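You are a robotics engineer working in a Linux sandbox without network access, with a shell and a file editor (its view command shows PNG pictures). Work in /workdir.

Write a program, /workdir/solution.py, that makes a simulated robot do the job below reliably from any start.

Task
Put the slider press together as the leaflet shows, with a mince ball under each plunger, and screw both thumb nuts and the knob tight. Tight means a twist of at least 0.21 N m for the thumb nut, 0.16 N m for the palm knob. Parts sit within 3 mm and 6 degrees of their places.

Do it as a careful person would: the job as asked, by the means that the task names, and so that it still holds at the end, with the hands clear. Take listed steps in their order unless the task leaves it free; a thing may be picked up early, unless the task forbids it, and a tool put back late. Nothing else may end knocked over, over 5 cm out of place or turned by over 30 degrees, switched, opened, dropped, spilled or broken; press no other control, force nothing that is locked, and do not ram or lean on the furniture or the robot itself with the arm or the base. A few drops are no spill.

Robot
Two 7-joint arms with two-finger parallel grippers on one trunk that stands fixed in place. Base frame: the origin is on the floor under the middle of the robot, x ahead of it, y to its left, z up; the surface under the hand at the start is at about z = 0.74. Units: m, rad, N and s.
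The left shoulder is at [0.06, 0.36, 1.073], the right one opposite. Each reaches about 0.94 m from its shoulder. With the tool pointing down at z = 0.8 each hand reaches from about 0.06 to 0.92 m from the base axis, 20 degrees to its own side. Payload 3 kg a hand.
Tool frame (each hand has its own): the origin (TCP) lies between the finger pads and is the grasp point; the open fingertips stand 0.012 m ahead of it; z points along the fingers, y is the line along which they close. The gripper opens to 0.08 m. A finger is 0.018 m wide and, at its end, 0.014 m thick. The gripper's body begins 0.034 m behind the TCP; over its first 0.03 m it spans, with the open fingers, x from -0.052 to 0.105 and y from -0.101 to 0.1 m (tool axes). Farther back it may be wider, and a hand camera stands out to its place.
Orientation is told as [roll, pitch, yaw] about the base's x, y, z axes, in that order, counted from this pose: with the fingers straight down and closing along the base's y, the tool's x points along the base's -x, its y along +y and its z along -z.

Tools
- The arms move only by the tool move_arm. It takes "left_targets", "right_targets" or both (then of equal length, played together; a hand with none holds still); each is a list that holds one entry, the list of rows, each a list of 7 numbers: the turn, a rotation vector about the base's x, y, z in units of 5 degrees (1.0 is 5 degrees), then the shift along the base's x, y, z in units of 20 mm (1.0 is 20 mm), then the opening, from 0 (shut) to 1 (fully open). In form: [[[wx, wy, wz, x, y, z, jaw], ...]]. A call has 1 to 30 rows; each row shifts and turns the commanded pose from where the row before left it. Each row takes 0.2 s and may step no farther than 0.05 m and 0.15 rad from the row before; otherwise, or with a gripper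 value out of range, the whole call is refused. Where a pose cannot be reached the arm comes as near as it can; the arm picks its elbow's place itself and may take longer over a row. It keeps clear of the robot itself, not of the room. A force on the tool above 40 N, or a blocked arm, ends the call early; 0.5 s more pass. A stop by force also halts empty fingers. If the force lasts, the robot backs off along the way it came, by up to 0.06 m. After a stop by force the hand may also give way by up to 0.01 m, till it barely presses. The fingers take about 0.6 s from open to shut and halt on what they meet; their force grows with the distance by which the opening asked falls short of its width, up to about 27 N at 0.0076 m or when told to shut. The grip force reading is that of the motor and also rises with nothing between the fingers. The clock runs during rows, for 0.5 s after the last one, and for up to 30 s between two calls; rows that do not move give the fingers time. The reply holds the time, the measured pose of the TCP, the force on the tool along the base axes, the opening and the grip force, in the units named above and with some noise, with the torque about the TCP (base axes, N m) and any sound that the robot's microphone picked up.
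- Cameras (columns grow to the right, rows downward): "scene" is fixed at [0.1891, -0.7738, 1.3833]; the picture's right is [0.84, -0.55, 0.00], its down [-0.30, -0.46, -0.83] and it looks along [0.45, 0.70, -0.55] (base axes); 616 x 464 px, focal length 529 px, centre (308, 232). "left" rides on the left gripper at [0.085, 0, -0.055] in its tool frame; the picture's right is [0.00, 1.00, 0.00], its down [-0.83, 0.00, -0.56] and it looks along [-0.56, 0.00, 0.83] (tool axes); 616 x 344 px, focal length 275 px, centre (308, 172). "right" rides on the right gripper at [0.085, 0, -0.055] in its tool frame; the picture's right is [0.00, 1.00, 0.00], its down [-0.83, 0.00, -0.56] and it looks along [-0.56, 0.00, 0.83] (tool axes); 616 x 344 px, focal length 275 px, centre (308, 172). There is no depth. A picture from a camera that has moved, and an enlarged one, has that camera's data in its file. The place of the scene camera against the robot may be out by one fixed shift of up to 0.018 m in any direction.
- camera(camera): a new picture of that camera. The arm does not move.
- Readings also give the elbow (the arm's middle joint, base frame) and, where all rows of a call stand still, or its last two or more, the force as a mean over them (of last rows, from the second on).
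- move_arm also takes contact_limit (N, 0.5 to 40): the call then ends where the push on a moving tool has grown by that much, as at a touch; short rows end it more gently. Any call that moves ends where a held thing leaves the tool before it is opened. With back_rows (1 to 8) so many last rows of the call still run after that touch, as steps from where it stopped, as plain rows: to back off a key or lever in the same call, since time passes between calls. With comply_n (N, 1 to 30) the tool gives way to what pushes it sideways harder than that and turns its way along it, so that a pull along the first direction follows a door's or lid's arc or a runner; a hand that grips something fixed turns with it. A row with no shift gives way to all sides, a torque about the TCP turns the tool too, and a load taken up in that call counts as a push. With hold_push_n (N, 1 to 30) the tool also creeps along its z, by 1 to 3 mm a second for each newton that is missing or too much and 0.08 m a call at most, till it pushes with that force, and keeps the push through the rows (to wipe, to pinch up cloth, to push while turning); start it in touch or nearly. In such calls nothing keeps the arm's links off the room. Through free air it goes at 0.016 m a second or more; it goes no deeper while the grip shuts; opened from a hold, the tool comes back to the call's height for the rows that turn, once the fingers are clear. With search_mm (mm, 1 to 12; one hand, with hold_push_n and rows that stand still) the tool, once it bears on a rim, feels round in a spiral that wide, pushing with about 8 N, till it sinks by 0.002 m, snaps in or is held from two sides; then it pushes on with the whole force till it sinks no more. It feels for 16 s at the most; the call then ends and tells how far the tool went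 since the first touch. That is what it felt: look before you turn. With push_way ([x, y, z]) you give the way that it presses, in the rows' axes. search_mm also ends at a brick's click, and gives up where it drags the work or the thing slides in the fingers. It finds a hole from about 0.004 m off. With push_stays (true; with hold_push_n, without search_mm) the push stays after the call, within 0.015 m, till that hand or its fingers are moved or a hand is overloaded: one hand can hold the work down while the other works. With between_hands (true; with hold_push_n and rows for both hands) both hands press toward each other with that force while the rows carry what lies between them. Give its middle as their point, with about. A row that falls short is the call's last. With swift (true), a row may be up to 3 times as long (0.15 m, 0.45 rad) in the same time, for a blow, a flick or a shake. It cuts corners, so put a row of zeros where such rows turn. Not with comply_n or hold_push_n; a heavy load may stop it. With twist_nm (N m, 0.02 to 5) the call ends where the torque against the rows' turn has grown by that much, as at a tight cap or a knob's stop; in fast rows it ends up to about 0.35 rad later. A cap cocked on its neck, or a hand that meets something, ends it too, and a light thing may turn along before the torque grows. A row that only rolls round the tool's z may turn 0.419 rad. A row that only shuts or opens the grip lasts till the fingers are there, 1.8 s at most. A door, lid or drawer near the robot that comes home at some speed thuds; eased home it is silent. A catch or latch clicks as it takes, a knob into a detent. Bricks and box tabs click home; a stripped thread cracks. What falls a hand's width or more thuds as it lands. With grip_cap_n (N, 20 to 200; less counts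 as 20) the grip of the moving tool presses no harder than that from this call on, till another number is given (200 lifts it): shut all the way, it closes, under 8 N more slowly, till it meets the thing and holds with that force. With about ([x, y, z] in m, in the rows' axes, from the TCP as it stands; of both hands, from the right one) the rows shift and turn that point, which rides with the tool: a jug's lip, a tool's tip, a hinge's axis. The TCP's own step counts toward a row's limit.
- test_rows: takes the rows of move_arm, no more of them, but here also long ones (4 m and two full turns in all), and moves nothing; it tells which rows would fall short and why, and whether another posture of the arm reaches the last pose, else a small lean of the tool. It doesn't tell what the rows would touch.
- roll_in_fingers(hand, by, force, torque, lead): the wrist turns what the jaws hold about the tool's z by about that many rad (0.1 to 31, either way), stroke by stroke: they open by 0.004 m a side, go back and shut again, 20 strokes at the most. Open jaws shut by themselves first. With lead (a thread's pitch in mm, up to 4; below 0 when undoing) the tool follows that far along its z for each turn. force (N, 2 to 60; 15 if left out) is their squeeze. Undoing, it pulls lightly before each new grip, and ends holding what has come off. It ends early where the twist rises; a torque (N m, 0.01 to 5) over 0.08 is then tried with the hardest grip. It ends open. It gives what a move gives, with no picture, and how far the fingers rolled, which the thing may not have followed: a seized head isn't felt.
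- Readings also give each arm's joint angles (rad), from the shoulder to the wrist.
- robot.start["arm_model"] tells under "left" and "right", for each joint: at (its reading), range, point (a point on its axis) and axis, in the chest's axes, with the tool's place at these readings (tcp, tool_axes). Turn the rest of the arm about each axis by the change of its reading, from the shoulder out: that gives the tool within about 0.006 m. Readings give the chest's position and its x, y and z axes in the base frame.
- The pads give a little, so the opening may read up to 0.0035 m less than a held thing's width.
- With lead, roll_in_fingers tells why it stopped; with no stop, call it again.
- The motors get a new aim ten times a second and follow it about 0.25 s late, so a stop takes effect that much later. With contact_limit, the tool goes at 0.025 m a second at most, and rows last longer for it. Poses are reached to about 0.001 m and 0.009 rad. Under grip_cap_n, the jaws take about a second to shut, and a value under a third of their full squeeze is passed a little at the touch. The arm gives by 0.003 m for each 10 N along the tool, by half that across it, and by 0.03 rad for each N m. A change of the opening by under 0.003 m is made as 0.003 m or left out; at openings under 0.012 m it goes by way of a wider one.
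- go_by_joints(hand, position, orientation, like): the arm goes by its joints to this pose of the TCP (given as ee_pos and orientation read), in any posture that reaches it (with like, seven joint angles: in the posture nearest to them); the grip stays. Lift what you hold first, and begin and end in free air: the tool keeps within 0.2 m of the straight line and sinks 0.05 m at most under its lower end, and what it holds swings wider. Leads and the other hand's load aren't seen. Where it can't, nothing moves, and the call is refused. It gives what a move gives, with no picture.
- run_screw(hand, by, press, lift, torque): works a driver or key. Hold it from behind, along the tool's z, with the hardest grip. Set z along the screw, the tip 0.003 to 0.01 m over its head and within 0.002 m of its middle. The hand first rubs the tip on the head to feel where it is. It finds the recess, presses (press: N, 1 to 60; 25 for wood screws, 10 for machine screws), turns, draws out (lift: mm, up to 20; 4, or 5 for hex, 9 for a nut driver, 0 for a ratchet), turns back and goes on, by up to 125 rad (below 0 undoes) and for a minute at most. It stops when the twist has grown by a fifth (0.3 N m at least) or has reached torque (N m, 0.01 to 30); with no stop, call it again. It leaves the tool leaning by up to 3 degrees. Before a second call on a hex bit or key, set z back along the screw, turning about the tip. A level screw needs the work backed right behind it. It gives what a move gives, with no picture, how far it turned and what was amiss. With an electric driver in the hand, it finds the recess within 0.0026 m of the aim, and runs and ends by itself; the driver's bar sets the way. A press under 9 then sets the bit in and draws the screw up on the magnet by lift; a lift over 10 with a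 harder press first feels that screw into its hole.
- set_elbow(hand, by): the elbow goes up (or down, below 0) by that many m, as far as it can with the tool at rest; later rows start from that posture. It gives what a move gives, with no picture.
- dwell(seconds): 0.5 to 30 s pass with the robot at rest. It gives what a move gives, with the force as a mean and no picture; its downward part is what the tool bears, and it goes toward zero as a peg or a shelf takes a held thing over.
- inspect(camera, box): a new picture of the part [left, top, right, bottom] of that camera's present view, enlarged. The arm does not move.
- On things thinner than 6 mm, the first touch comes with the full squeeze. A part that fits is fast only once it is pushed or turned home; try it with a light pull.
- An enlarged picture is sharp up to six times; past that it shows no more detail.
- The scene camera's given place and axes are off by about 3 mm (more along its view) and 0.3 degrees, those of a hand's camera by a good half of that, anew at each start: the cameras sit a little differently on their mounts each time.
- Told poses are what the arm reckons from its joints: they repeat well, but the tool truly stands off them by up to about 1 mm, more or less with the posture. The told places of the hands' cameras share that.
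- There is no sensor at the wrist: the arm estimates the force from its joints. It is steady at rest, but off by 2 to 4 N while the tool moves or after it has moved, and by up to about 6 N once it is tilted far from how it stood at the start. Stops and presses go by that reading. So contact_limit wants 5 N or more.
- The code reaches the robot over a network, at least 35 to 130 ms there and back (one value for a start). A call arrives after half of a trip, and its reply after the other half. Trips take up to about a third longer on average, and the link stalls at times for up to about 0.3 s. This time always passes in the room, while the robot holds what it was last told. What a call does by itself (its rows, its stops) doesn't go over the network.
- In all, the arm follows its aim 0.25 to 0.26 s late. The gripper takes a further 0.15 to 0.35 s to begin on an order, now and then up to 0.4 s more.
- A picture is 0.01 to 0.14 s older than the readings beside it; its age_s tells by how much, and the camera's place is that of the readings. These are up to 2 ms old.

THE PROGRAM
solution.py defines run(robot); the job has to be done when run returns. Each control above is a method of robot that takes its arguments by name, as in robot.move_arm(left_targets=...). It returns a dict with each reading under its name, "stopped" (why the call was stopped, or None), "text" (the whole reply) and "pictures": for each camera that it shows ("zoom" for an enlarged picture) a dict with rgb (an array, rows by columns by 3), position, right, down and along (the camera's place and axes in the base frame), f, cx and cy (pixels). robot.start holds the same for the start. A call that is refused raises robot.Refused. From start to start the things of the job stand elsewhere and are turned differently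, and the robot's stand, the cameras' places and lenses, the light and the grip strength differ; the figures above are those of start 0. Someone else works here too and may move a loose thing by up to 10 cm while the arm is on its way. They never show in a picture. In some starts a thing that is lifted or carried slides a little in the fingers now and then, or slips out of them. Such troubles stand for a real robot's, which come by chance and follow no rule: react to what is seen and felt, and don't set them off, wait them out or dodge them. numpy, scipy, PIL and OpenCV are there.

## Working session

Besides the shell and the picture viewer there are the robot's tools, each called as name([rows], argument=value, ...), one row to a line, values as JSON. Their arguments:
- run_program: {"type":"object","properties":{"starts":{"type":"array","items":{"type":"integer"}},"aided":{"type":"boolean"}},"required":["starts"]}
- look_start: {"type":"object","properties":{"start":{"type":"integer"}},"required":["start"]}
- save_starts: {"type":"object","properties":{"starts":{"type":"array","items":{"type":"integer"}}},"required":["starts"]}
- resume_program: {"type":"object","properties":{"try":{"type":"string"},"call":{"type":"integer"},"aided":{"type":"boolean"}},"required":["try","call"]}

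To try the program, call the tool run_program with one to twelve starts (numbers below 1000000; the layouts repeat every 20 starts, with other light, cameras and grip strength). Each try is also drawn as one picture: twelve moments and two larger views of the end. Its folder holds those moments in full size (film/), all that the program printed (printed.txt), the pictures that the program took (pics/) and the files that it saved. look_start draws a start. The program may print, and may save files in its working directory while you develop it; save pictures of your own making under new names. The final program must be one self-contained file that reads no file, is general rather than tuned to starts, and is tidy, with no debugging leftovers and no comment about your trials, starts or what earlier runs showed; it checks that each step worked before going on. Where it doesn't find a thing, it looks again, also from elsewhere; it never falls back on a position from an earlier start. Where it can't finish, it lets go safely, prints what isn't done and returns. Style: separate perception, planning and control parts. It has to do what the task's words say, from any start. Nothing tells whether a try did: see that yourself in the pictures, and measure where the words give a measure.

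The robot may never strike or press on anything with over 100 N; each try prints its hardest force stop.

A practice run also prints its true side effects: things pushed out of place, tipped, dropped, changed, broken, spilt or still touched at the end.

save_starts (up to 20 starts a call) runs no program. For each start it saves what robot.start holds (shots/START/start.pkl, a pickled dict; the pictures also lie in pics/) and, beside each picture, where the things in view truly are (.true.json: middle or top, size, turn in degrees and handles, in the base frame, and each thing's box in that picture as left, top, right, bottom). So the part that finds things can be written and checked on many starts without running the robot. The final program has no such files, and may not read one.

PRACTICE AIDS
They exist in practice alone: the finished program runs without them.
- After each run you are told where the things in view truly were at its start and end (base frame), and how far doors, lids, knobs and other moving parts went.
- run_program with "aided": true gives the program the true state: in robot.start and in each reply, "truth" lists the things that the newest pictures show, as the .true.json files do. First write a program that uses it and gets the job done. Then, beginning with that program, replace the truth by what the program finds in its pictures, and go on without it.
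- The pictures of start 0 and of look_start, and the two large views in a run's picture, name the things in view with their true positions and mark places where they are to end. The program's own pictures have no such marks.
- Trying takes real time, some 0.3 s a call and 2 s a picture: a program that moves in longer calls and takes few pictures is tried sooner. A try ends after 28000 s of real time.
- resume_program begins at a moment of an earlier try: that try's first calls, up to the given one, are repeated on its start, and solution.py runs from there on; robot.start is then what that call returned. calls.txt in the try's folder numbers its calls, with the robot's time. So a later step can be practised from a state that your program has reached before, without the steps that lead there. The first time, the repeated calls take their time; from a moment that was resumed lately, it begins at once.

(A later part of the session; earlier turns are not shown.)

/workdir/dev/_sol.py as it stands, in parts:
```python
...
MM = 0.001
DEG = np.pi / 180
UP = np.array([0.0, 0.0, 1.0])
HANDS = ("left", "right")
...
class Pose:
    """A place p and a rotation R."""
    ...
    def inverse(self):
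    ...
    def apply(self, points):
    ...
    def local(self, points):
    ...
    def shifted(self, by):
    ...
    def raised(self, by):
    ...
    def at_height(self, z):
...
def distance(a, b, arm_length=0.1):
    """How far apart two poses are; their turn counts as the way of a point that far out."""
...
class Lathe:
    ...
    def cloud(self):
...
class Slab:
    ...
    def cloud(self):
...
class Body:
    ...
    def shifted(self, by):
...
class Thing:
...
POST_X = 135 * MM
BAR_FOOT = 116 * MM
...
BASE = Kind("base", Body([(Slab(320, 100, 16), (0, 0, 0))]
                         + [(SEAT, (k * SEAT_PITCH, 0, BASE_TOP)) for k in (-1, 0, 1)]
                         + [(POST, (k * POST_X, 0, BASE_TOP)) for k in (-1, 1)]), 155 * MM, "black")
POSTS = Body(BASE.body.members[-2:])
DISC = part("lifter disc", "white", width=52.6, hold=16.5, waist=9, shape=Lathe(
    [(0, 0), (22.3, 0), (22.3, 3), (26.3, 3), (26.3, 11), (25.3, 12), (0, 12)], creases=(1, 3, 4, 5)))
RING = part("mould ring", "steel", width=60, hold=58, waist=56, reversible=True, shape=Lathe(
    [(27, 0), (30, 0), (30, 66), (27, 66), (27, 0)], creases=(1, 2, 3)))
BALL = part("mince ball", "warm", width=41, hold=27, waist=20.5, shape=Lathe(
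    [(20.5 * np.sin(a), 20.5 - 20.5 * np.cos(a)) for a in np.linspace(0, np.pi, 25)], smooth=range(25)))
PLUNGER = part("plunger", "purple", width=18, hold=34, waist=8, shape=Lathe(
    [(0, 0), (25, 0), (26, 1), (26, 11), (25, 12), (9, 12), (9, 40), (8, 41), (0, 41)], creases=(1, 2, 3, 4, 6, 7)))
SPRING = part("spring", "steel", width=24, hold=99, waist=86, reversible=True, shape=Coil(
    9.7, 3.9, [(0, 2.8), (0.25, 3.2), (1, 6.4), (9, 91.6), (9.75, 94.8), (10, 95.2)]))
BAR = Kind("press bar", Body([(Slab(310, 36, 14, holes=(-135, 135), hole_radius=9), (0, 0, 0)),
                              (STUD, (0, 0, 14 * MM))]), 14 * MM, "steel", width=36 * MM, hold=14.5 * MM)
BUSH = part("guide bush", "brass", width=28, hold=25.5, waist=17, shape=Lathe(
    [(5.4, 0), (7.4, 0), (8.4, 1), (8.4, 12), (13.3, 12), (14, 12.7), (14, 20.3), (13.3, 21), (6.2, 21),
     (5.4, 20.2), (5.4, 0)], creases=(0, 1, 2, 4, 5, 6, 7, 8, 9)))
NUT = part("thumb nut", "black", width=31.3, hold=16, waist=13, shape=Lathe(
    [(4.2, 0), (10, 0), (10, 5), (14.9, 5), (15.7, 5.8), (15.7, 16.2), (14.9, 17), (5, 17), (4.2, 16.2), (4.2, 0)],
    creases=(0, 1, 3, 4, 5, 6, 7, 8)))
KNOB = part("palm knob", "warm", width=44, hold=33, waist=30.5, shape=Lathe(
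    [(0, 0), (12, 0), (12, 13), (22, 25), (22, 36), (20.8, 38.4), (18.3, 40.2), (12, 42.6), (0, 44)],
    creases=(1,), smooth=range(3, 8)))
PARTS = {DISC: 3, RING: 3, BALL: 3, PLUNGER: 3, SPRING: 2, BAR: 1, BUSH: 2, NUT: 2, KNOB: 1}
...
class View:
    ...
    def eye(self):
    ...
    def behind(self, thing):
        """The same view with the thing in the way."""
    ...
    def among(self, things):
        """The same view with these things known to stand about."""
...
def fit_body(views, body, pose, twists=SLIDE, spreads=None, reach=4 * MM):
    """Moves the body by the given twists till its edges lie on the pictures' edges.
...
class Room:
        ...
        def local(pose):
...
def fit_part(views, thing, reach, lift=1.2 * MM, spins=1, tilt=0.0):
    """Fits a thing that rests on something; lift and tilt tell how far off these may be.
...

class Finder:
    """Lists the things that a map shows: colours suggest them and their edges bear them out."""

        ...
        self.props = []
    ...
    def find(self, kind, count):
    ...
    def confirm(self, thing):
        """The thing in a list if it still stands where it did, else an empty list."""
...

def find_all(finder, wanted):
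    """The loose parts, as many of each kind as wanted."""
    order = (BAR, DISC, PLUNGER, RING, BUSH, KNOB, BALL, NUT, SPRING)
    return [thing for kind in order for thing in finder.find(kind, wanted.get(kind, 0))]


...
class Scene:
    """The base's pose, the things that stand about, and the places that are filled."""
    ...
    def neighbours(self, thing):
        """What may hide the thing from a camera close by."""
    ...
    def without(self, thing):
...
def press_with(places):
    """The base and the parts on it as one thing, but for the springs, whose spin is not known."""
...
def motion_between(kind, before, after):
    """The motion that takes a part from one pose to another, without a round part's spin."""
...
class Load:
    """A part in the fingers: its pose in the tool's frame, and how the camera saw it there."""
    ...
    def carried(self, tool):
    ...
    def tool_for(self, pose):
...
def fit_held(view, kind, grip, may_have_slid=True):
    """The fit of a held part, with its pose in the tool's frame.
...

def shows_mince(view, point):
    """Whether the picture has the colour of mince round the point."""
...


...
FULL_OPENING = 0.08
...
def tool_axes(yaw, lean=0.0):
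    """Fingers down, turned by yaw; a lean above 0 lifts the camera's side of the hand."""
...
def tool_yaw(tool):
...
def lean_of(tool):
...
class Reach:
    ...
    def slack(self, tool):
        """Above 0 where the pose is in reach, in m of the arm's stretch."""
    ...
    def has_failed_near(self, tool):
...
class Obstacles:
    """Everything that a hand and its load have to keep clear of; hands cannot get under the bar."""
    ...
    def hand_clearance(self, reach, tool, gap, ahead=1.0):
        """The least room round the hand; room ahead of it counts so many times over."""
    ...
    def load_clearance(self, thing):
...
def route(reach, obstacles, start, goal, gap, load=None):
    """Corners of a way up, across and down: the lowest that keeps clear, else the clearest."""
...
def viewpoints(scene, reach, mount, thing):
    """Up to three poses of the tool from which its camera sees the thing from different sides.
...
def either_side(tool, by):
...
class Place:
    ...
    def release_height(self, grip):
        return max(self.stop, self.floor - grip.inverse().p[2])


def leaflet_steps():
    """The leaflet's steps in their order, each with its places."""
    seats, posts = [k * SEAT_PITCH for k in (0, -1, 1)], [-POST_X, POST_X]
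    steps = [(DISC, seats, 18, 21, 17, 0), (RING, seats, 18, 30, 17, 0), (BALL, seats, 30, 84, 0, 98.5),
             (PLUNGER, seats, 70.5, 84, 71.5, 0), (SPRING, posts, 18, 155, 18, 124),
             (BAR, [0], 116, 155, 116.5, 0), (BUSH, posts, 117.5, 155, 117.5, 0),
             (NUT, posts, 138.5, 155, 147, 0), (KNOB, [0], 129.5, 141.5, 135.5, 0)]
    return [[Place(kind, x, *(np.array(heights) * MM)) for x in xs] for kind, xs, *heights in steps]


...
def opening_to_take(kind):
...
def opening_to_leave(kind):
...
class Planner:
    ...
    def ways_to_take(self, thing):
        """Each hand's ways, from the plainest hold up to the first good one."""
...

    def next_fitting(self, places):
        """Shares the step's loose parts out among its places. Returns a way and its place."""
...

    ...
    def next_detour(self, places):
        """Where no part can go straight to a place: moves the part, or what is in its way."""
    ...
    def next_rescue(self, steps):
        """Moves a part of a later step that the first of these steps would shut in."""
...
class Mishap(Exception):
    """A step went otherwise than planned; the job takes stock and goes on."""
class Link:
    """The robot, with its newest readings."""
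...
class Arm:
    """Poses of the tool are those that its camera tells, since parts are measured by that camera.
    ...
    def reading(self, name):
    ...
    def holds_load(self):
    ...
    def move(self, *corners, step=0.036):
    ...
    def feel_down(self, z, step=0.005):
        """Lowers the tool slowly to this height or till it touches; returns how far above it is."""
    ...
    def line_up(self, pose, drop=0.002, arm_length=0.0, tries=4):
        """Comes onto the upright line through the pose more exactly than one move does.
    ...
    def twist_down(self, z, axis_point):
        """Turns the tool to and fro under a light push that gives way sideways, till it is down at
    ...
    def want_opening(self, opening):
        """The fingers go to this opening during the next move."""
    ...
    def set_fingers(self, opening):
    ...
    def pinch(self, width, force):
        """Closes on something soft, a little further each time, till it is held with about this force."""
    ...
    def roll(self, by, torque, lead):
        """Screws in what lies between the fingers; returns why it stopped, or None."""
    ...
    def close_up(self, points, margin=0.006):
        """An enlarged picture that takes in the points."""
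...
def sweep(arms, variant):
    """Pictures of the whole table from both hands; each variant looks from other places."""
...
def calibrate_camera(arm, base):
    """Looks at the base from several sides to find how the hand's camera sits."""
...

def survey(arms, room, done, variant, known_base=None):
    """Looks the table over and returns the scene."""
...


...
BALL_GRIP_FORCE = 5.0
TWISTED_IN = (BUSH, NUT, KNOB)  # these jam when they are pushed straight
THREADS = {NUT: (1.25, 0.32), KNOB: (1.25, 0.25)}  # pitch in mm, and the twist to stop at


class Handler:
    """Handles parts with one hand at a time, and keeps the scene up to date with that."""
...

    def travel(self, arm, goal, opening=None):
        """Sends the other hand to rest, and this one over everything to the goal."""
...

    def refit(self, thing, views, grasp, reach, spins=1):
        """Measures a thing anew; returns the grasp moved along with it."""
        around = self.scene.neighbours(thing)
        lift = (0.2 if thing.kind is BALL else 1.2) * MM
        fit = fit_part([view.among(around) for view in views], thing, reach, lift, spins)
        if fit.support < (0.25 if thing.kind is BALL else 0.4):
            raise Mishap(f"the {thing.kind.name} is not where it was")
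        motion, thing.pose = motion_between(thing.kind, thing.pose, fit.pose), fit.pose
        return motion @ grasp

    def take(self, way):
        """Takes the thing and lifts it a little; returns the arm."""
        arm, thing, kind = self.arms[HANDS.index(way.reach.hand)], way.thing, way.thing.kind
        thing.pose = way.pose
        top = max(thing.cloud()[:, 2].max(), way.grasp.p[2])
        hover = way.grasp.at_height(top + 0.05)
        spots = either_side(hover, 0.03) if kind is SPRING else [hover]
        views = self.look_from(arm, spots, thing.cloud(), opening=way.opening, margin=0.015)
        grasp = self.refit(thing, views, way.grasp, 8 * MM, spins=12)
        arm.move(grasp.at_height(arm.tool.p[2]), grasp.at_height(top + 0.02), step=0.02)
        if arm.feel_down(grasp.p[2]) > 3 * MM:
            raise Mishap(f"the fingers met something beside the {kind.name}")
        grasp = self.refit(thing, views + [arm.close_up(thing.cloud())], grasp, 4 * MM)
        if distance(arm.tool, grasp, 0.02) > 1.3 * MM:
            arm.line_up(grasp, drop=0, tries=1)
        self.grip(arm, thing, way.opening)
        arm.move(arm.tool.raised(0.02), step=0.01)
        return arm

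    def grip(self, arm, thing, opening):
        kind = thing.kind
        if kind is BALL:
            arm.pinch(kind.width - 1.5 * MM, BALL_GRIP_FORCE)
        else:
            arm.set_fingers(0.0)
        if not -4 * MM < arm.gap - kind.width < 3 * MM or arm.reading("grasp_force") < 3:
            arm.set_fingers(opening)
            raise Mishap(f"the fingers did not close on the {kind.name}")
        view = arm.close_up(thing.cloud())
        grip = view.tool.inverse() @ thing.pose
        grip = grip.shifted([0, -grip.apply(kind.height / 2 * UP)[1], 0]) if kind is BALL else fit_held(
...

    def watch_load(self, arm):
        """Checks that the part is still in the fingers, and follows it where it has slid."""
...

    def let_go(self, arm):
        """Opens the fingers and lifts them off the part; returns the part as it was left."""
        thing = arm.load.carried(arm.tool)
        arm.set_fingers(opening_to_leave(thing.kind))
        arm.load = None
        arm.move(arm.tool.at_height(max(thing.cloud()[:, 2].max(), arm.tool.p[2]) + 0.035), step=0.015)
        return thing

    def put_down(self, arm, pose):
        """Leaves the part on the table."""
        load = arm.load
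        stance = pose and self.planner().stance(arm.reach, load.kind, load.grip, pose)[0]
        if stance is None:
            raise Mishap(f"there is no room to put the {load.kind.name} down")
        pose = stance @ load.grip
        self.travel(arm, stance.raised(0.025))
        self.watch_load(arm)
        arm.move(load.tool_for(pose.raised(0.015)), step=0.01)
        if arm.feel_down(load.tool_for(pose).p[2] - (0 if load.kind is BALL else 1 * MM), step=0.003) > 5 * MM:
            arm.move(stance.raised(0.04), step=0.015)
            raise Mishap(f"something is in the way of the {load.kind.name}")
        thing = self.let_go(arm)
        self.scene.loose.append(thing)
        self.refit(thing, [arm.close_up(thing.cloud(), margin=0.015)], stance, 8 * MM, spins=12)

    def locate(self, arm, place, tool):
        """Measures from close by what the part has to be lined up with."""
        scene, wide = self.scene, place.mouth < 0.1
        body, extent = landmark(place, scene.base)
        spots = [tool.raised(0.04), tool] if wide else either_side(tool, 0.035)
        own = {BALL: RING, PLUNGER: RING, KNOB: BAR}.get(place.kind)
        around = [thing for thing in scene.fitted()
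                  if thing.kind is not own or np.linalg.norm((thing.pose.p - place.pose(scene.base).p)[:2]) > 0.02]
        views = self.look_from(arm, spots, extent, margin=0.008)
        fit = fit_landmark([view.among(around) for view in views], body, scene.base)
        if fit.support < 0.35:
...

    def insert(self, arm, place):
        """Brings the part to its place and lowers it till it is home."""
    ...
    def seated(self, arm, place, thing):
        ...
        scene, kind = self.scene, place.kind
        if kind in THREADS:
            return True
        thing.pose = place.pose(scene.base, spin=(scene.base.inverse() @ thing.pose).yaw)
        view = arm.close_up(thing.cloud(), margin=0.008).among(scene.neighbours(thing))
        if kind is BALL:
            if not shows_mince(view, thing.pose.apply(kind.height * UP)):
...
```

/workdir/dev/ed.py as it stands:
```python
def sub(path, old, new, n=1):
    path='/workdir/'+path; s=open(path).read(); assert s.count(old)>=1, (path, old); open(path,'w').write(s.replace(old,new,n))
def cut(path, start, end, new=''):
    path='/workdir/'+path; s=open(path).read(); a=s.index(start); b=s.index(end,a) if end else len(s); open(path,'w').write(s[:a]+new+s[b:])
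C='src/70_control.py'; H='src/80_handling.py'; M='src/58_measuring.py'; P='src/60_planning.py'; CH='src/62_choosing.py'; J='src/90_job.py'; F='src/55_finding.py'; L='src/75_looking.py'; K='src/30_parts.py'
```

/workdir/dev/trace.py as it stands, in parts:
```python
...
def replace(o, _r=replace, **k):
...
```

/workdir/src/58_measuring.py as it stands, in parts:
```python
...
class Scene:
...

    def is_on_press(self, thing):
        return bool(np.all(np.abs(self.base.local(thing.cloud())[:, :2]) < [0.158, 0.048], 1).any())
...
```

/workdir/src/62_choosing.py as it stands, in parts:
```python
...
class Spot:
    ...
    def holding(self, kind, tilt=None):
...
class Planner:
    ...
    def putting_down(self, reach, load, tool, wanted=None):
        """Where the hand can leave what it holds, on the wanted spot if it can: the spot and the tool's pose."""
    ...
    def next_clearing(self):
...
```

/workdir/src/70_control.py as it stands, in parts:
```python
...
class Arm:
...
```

```bash
cd /workdir/dev; cat > p3.py <<'E'
from ed import *
cut(H,'    def travel(self','    def refit(','''    def send_to_rest(self, arm):
        if distance(arm.tool, arm.reach.rest) > 0.02:
            corners = route(arm.reach, Obstacles(self.scene), arm.tool, arm.reach.rest, arm.gap, arm.load)
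            arm.swing_elbow_for(corners, where=corners[0])
            arm.move(*corners)

    def travel(self, arm, goal, then=(), opening=None):
        """Sends the other hand to rest, and this one over everything to the goal."""
        for other in self.arms:
            if other is not arm:
                self.send_to_rest(other)
        gap = max(arm.gap, opening or 0)
        arm.travel(route(arm.reach, Obstacles(self.scene), arm.tool, goal, gap, arm.load), then, opening)

    def look_from(self, arm, spots, *clouds, then=(), opening=None, margin=0.012):
        """Close pictures of the clouds from the tool's poses, lifted as far as they need be."""
        obstacles, gap = Obstacles(self.scene), opening or arm.gap

        def is_clear(tool):
            room = arm.load and obstacles.load_clearance(arm.load.carried(tool))
            return min(obstacles.hand_clearance(arm.reach, tool, gap), 1 if room is None else room) > 0.008

        spots = [spot for spot in spots if arm.reach.slack(spot) > 0] or spots[:1]
        rise = next((rise for rise in np.arange(0, 0.16, 0.01)
                     if len(spots) == 1 or all(is_clear(spot.raised(rise)) for spot in spots)), 0.16)
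        self.travel(arm, spots[0].raised(rise), then, opening)
        views = []
        for spot in spots:
            if views:
                arm.move(spot.raised(rise), step=0.025)
            views += [arm.close_up(points, margin) for points in clouds]
        return [view.behind(arm.load.carried(view.tool)) if arm.load else view for view in views]

    def study(self, guess):
        """Looks from three sides at a part whose pose is in doubt; the scene gets what is really there."""
        scene = self.scene
        scene.loose = scene.without(guess).loose + [guess]
        arm, (spots, _) = max(((arm, viewpoints(scene, arm.reach, arm.mount, guess)) for arm in self.arms),
                              key=lambda option: option[1][1])
        if spots and distance(arm.tool, spots[-1]) < distance(arm.tool, spots[0]):
            spots.reverse()
        views, size = [], np.ptp(guess.kind.body.cloud, axis=0).max() / 2 + 0.02
        try:
            for spot in spots:
                self.travel(arm, spot, opening=FULL_OPENING)
                views.append(arm.close_up(guess.middle + size * np.vstack([np.eye(3), -np.eye(3)])))
        finally:
            scene.loose = scene.without(guess).loose
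        if thing := identify(views, scene, guess):
            scene.loose.append(thing)
        return thing

''')
cut(H,'    def refit(','    def watch_load','''    def refit(self, thing, views, grasp, reach, spins=1):
        """Measures a thing anew; returns the grasp moved along with it."""
        around = self.scene.neighbours(thing)
        lift = (0.2 if thing.kind is BALL else 1.2) * MM
        fit = fit_part([view.among(around) for view in views], thing, reach, lift, spins)
        if fit.support < (0.25 if thing.kind is BALL else 0.4):
            self.scene.loose = self.scene.without(thing).loose
            raise Mishap(f"the {thing.kind.name} is not where it was")
        motion, thing.pose = motion_between(thing.kind, thing.pose, fit.pose), fit.pose
        return motion @ grasp

    def arm_for(self, way):
        return self.arms[HANDS.index(way.reach.hand)]

    def take(self, way):
        """Closes the fingers on the thing."""
        arm, thing, kind = self.arm_for(way), way.thing, way.thing.kind
        thing.pose = way.pose
        top = max(thing.cloud()[:, 2].max(), way.grasp.p[2])
        hover = way.grasp.at_height(top + 0.05)
        spots = either_side(hover, 0.03) if kind is SPRING else [hover]
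        views = self.look_from(arm, spots, thing.cloud(), then=[way.grasp], opening=way.opening, margin=0.015)
        grasp = self.refit(thing, views, way.grasp, 8 * MM, spins=12)
        arm.move(grasp.at_height(arm.tool.p[2]), grasp.at_height(top + 0.02), step=0.02)
        if arm.feel_down(grasp.p[2]) > 3 * MM:
            arm.reach.failed.append(grasp)
            raise Mishap(f"the hand met something beside the {kind.name}")
        grasp = self.refit(thing, views + [arm.close_up(thing.cloud())], grasp, 4 * MM)
        if distance(arm.tool, grasp, 0.02) > 1.3 * MM:
            arm.line_up(grasp, drop=0, tries=1)
        self.scene.loose = self.scene.without(thing).loose
        self.grip(arm, thing, way.width)

    def grip(self, arm, thing, width):
        kind = thing.kind
        if kind is BALL:
            arm.pinch(width - 1 * MM, BALL_GRIP_FORCE)
        else:
            arm.set_fingers(0.0)
        if not -4.5 * MM < arm.gap - width < 3 * MM or arm.reading("grasp_force") < 3:
            raise Mishap(f"the fingers did not close on the {kind.name}")
        view = arm.close_up(thing.cloud())
        grip = view.tool.inverse() @ thing.pose
        grip = grip.shifted([0, -grip.apply(kind.height / 2 * UP)[1], 0]) if kind is BALL else fit_held(
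            view, kind, grip, may_have_slid=False).pose
        arm.load = Load(kind, grip, arm.gap, fit_held(view, kind, grip, may_have_slid=False))

    def lift(self, arm, by=0.02):
        """Lifts the part; one that is stuck fast is given up, lest the press come along."""
        if not arm.run([arm.tool.raised(by)], 0.005, contact_limit=12):
            kind, arm.load = arm.load.kind, None
            raise Mishap(f"the {kind.name} did not come up with the hand")

''')
cut(H,'    def let_go','    def locate(','''    def let_go(self, arm):
        """Opens the fingers and lifts them off the part; returns the part as it was left."""
        load, arm.load = arm.load, None
        thing = load.carried(arm.tool)
        arm.set_fingers(opening_to_leave(load.gap))
        arm.move(arm.tool.at_height(max(thing.cloud()[:, 2].max(), arm.tool.p[2]) + 0.035), step=0.015)
        return thing

    def put_down(self, arm, wanted=None):
        """Leaves the part on the table, on the wanted spot if it can."""
        load = arm.load
        plan = self.planner().putting_down(arm.reach, load, arm.tool, wanted)
        if not plan:
            raise Mishap(f"there is no room to put the {load.kind.name} down")
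        spot, stance = plan
        pose = stance @ load.grip
        self.travel(arm, stance.raised(0.025), then=[stance])
        self.watch_load(arm)
        arm.move(load.tool_for(pose.raised(0.015)), step=0.01)
        if arm.feel_down(load.tool_for(pose).p[2] - (0 if load.kind is BALL else 1 * MM), step=0.003) > 6 * MM:
            arm.reach.failed.append(stance)
            raise Mishap(f"something is in the way of the {load.kind.name}")
        thing = self.let_go(arm)
        if pose.tilt < 1 * DEG and lean_of(stance) < 20 * DEG:
            self.scene.loose.append(thing)
            self.refit(thing, [arm.close_up(thing.cloud(), margin=0.015)], stance, 8 * MM, spins=12)
        elif not self.study(spot.holding(load.kind)):
            raise Mishap(f"the {load.kind.name} did not stay where it was put")

    def park(self, way, spot):
        self.take(way)
        self.lift(self.arm_for(way))
        self.put_down(self.arm_for(way), spot)

''')
sub(H,'views = self.look_from(arm, spots, extent, margin=0.008)','views = self.look_from(arm, spots, extent, then=then, margin=0.008)')
sub(H,'def locate(self, arm, place, tool):\n        """Measures from close by what the part has to be lined up with."""','def locate(self, arm, place, tool, then=()):\n        """Measures from close by what the part has to be lined up with; returns the pictures."""')
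sub(H,'''is not where it was")
        scene.base = fit.pose

    def locate_posts''','''is not where it was")
        scene.base = fit.pose
        return views

    def locate_posts''')
cut(H,'    def insert(self','ZZZ' and None,'''    def centre_bar(self, arm, place):
        """Shifts the end of the bar, which lies loosely, till the post stands in the middle of its hole."""
        scene, opening = self.scene, opening_to_take(BAR.width)
        for _ in range(3):
            tools = [scene.base @ Pose([place.x, 0, BAR_FOOT + BAR.hold], tool_axes(yaw)) for yaw in (0, np.pi)]
            tools = [tool for tool in tools if arm.reach.slack(tool) > 0 and not arm.reach.has_failed_near(tool)]
            if not tools:
                return
            tool = scene.base.inverse() @ min(tools, key=lambda tool: abs(arm.reach.twist(tool)))
            arm.want_opening(opening)
            views = self.locate(arm, place, (scene.base @ tool).raised(0.06), then=[scene.base @ tool])
            along, across = hole_offset(views, scene.base, place)
            if max(abs(along), abs(across)) < 1.2 * MM:
                return
            tool = scene.base @ tool
            arm.move(tool.at_height(arm.tool.p[2]), step=0.02)
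            arm.line_up(tool.shifted(along * scene.base.R[:, 0]).raised(0.004))
            if arm.feel_down(tool.p[2]) > 3 * MM:
                raise Mishap("the hand met something beside the press bar")
            arm.set_fingers(0.0)
            if abs(along) > 1 * MM:
                arm.line_up(tool, drop=0, tries=2)
            arm.set_fingers(opening)

    def insert(self, arm, place):
        """Brings the part to its place and lowers it till it is home."""
        scene, load, kind = self.scene, arm.load, place.kind
        stance, _ = self.planner().stance(arm.reach, load, place.pose(scene.base, place.release_height(load.grip)))
        if stance is None:
            raise Mishap(f"there is no room to fit the {kind.name}")
        spin = (scene.base.inverse() @ stance @ load.grip).yaw

        def tool_at(height, nudge=(0, 0)):
            return load.tool_for(place.pose(scene.base, height, spin).shifted([*nudge, 0]))

        for attempt, nudge in enumerate(np.array([(0, 0), (0, 0), (1, 0), (-1, 0), (0, 1), (0, -1)]) * 1.2 * MM):
            if kind is BAR:
                self.travel(arm, tool_at(place.mouth + 0.017), then=[stance])
            elif attempt < 2:
                self.locate(arm, place, tool_at(place.mouth + 0.022), then=[stance])
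            self.watch_load(arm)
            arm.line_up(tool_at(place.mouth + 0.003, nudge))
            if kind is BAR and arm.feel_down(tool_at(place.stop + 0.018).p[2]) < 2.5 * MM:
                arm.line_up(tool_at(place.stop + 0.002), arm_length=POST_X)
            short = self.lower(arm, place)
            if short < 2.5 * MM:
                return
            self.lift(arm, tool_at(place.mouth + 0.017).p[2] - arm.tool.p[2])
            if kind is BUSH and attempt and 11 * MM < short < 15 * MM:
                break
        raise Mishap(f"the {kind.name} does not go into its place")

    def lower(self, arm, place):
        """Lowers the part into its place; returns how far it stays short of it."""
        load = arm.load
        end = load.tool_for(place.pose(self.scene.base, place.release_height(load.grip),
                                       (self.scene.base.inverse() @ arm.tool @ load.grip).yaw)).p[2]
        short = arm.feel_down(end) if arm.tool.p[2] > end else 0
        if place.kind in TWISTED_IN and short > 2.5 * MM and arm.holds_load() and lean_of(arm.tool) < 8 * DEG:
            short = arm.twist_down(end, load.carried(arm.tool).middle)
        return short

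    def screw_tight(self, arm, place):
        """Turns the nut or knob that stands on its thread till it is tight, and lets go of it."""
        kind, load, arm.load = place.kind, arm.load, None
        pitch, twist = THREADS[kind]
        foot = load.carried(arm.tool).pose.p[2]
        centred = Pose(place.pose(self.scene.base).p, tool_axes(tool_yaw(arm.tool))).at_height(foot + kind.hold)
        if distance(arm.tool, centred, 0.02) > 1.2 * MM:
            arm.set_fingers(opening_to_leave(kind.width))
            arm.line_up(centred, drop=0)
        why = None
        for _ in range(4):
            why = why or arm.roll(31, twist, pitch)
        if "torque asked for" not in str(why):
            raise Mishap(f"the {kind.name} did not come tight")
        arm.move(arm.tool.at_height(foot + kind.height + 0.035), step=0.015)

    def seated(self, arm, place, spin):
        """Whether a picture shows the part in its place."""
        scene, kind = self.scene, place.kind
        thing = Thing(kind, place.pose(scene.base, spin=spin))
        view = arm.close_up(thing.cloud(), margin=0.008).among(scene.neighbours(thing))
        if kind is BALL:
            return shows_mince(view, thing.pose.apply(kind.height * UP))
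        fit = fit_part([view], thing, 5 * MM, spins=12, tilt=3 * DEG)
        return fit.support > 0.35 and place.holds(scene.base, Thing(kind, fit.pose))

    def fit(self, way, place):
        arm, kind = self.arm_for(way), place.kind
        begun = kind in THREADS and place.has_on_its_axis(self.scene.base, way.thing)
        if kind is BAR:
            self.locate_posts(arm)
        elif kind is BUSH:
            self.centre_bar(arm, place)
        self.take(way)
        if not begun:
            self.lift(arm)
            self.insert(arm, place)
        elif self.lower(arm, place) > 2.5 * MM:
            raise Mishap(f"the {kind.name} does not go onto its thread")
        spin = (self.scene.base.inverse() @ arm.tool @ arm.load.grip).yaw
        self.screw_tight(arm, place) if kind in THREADS else self.let_go(arm)
        if not self.seated(arm, place, spin):
            raise Mishap(f"the {kind.name} does not sit in its place")
        self.scene.done.append(place)
''')
sub(H,'        self.screw_tight(arm, place) if kind in THREADS else self.let_go(arm)\n','''        if kind in THREADS:
            self.screw_tight(arm, place)
        else:
            self.let_go(arm)
''')
sub(CH,'''        return max(self.stop, self.floor - grip.inverse().p[2])
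''','''        return max(self.stop, self.floor - grip.inverse().p[2])

    def has_on_its_axis(self, base, thing):
        x, y, z = self.pose(base).local(thing.pose.p)
        return (thing.kind is self.kind and (thing.pose.tilt < 5 * DEG or self.kind is BALL)
                and np.hypot(x, y) < (10 if self.kind is BALL else 3.5) * MM and self.foot + z < self.mouth + 3 * MM)

    def holds(self, base, thing):
        """Whether the thing sits in this place."""
        above = self.pose(base).local(thing.pose.p)[2]
        return self.has_on_its_axis(base, thing) and abs(above) < (8 if self.kind is BALL else 3) * MM
''')
sub(M,'def shows_mince','''def hole_offset(views, base, place):
    """How far the bar's hole lies from the post at the place, along the bar and across it."""
    post = Thing(replace(BASE, body=POSTS), base)
    hole = base @ Pose([place.x, 0, BAR_FOOT])
    fit = fit_body([view.among([post]) for view in views], BAR.body.shifted([-place.x, 0, 0]), hole,
                   np.eye(6)[[0, 1, 2, 5]], [0.05, 0.05, 1 * MM, 1 * DEG], 5 * MM)
    return hole.local(fit.pose.p)[:2] * (fit.support > 0.35)


def shows_mince''')
E
python3 p3.py; cat > ../src/90_job.py <<'E'


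# ======================================================================================
# The job
# ======================================================================================

class Job:
    MOST_MOVES, MOST_MISHAPS_IN_A_ROW = 120, 9

    def __init__(self, robot):
        link = Link(robot)
        self.arms = [Arm(link, hand) for hand in HANDS]
        self.steps, self.done = leaflet_steps(), []
        self.handler, self.surveys = None, 0

    def steps_left(self):
        return [left for step in self.steps if (left := [place for place in step if place not in self.done])]

    def free_hands(self):
        """Puts down what a hand still holds, and takes both hands up out of the way."""
        for arm in self.arms:
            if arm.load and arm.holds_load():
                self.handler.lift(arm)
                self.handler.put_down(arm)
            arm.load = None
            if arm.reading("grasp_force") > 1.5:
                arm.set_fingers(opening_to_leave(arm.gap))
            if self.handler:
                self.handler.send_to_rest(arm)

    def take_stock(self):
        """Looks the table over, and looks closely at each part that has turned up somewhere new."""
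        self.free_hands()
        for arm in self.arms:
            arm.want_opening(FULL_OPENING)
        self.surveys += 1
        scene, guesses = survey(self.arms, self.handler and self.handler.scene, self.done, self.surveys - 1)
        self.handler = Handler(self.arms, scene)
        places = self.steps_left()[0]
        for guess in guesses + [Thing(place.kind, place.pose(scene.base)) for place in places]:
            if guess in scene.loose or scene.missing(guess.kind):
                self.handler.study(guess)
        for thing, place in product(scene.loose, places):
            if place.kind not in THREADS and place.holds(scene.base, thing):
                scene.loose.remove(thing)
                self.done.append(place)

    def advance(self):
        """Fits the next part, or moves one so that the work can go on."""
        handler, steps = self.handler, self.steps_left()
        planner, kind = handler.planner(), steps[0][0].kind
        if not any(thing.kind is kind for thing in handler.scene.loose):
            raise Mishap(f"no {kind.name} was found")
        if fitting := planner.begun_fitting(steps[0]):
            handler.fit(*fitting)
        elif move := planner.next_clearing() or planner.next_rescue(steps):
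            handler.park(*move)
        elif fitting := planner.next_fitting(steps[0]):
            handler.fit(*fitting)
        elif move := planner.next_detour(steps[0]):
            handler.park(*move)
        else:
            raise Mishap(f"no hand can bring a {kind.name} to its place")

    def work(self):
        mishaps, in_doubt = 0, True
        for _ in range(self.MOST_MOVES):
            if not self.steps_left() or mishaps >= self.MOST_MISHAPS_IN_A_ROW:
                return
            filled = len(self.done)
            try:
                self.take_stock() if in_doubt else self.advance()
                in_doubt = False
            except Mishap as mishap:
                print(f"Looking again: {mishap}.")
                mishaps, in_doubt = mishaps + 1, True
            if len(self.done) > filled:
                mishaps = 0


def run(robot):
    job = Job(robot)
    job.work()
    try:
        job.free_hands()
    except Mishap as mishap:
        print(f"The hands are not at rest: {mishap}.")
    missing = [f"{len(step)} x {step[0].kind.name}" for step in job.steps_left()]
    print("Not fitted: " + ", ".join(missing) if missing else "The press is put together.")
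E
cat > p4.py <<'E'
from ed import *
sub(J,'''                self.take_stock() if in_doubt else self.advance()
''','''                (self.take_stock if in_doubt else self.advance)()
''')
sub(CH,'    def next_fitting(self','''    def begun_fitting(self, places):
        """A nut or knob that stands on its thread already: a way to take it, and its place; or None."""
        for thing, place in product(self.scene.loose, places):
            if place.kind in THREADS and place.has_on_its_axis(self.scene.base, thing):
                for way in self.ways_to_take(thing):
                    if lean_of(way.grasp) < 8 * DEG:
                        return way, place
        return None

    def next_fitting(self''')
sub(H,'THREADS = {NUT: (1.25, 0.32), KNOB: (1.25, 0.25)}  # pitch in mm, and the twist to stop at\n','')
sub(CH,'pushed straight\n','pushed straight\nTHREADS = {NUT: (1.25, 0.32), KNOB: (1.25, 0.25)}  # pitch in mm, and the twist to stop at\n')
sub(M,'    def is_on_press','''    def missing(self, kind):
        return PARTS[kind] - sum(entry.kind is kind for entry in self.loose + self.done)

    def is_on_press''')
cut(L,'def survey(',None,'''def find_press(finder, earlier, done):
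    press = press_with(done)
    found = earlier and finder.confirm(Thing(press, earlier.base)) or finder.find(press, 1)
    if not found:
        raise Mishap("the base was not found")
    return found[0].pose


def survey(arms, earlier, done, variant):
    """Looks the table over. Returns the scene, and guesses at the parts that need a closer look."""
    views, room = sweep(arms, variant), earlier and earlier.room
    if not all(arm.calibrated for arm in arms):
        base = find_press(Finder(views, room), earlier, done)
        for arm in arms:
            if not arm.calibrated:
                calibrate_camera(arm, base)
        for view in views:
            view.camera = view.told @ arms[HANDS.index(view.hand)].correction
    finder = Finder(views, room)
    scene = Scene(finder.room, find_press(finder, earlier, done), finder.props, [], done)
    scene.loose = [same for thing in (earlier.loose if earlier else ()) for same in finder.confirm(thing)]
    found = [thing for kind in CLEAREST_FIRST for thing in finder.find(kind, scene.missing(kind))]
    if not earlier:
        scene.loose, found = found, []
    strays = [guess for kind in CLEAREST_FIRST if scene.missing(kind) for guess in find_strays(finder.map, scene, kind)]
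    scene.loose += found
    return scene, found + strays
''')
cut(F,'\n\ndef find_all',None,'')
sub(F,'class Finder:','CLEAREST_FIRST = (BAR, DISC, PLUNGER, RING, BUSH, KNOB, BALL, NUT, SPRING)\n\n\nclass Finder:')
E
python3 p4.py; cat > ../src/59_strays.py <<'E'


def find_strays(table_map, scene, kind):
    return []


def identify(views, scene, guess):
    return guess
E
python3 -c "
from lib import *"; python3 -m pyflakes _sol.py 2>/dev/null | head
```

```text
(no output)
```

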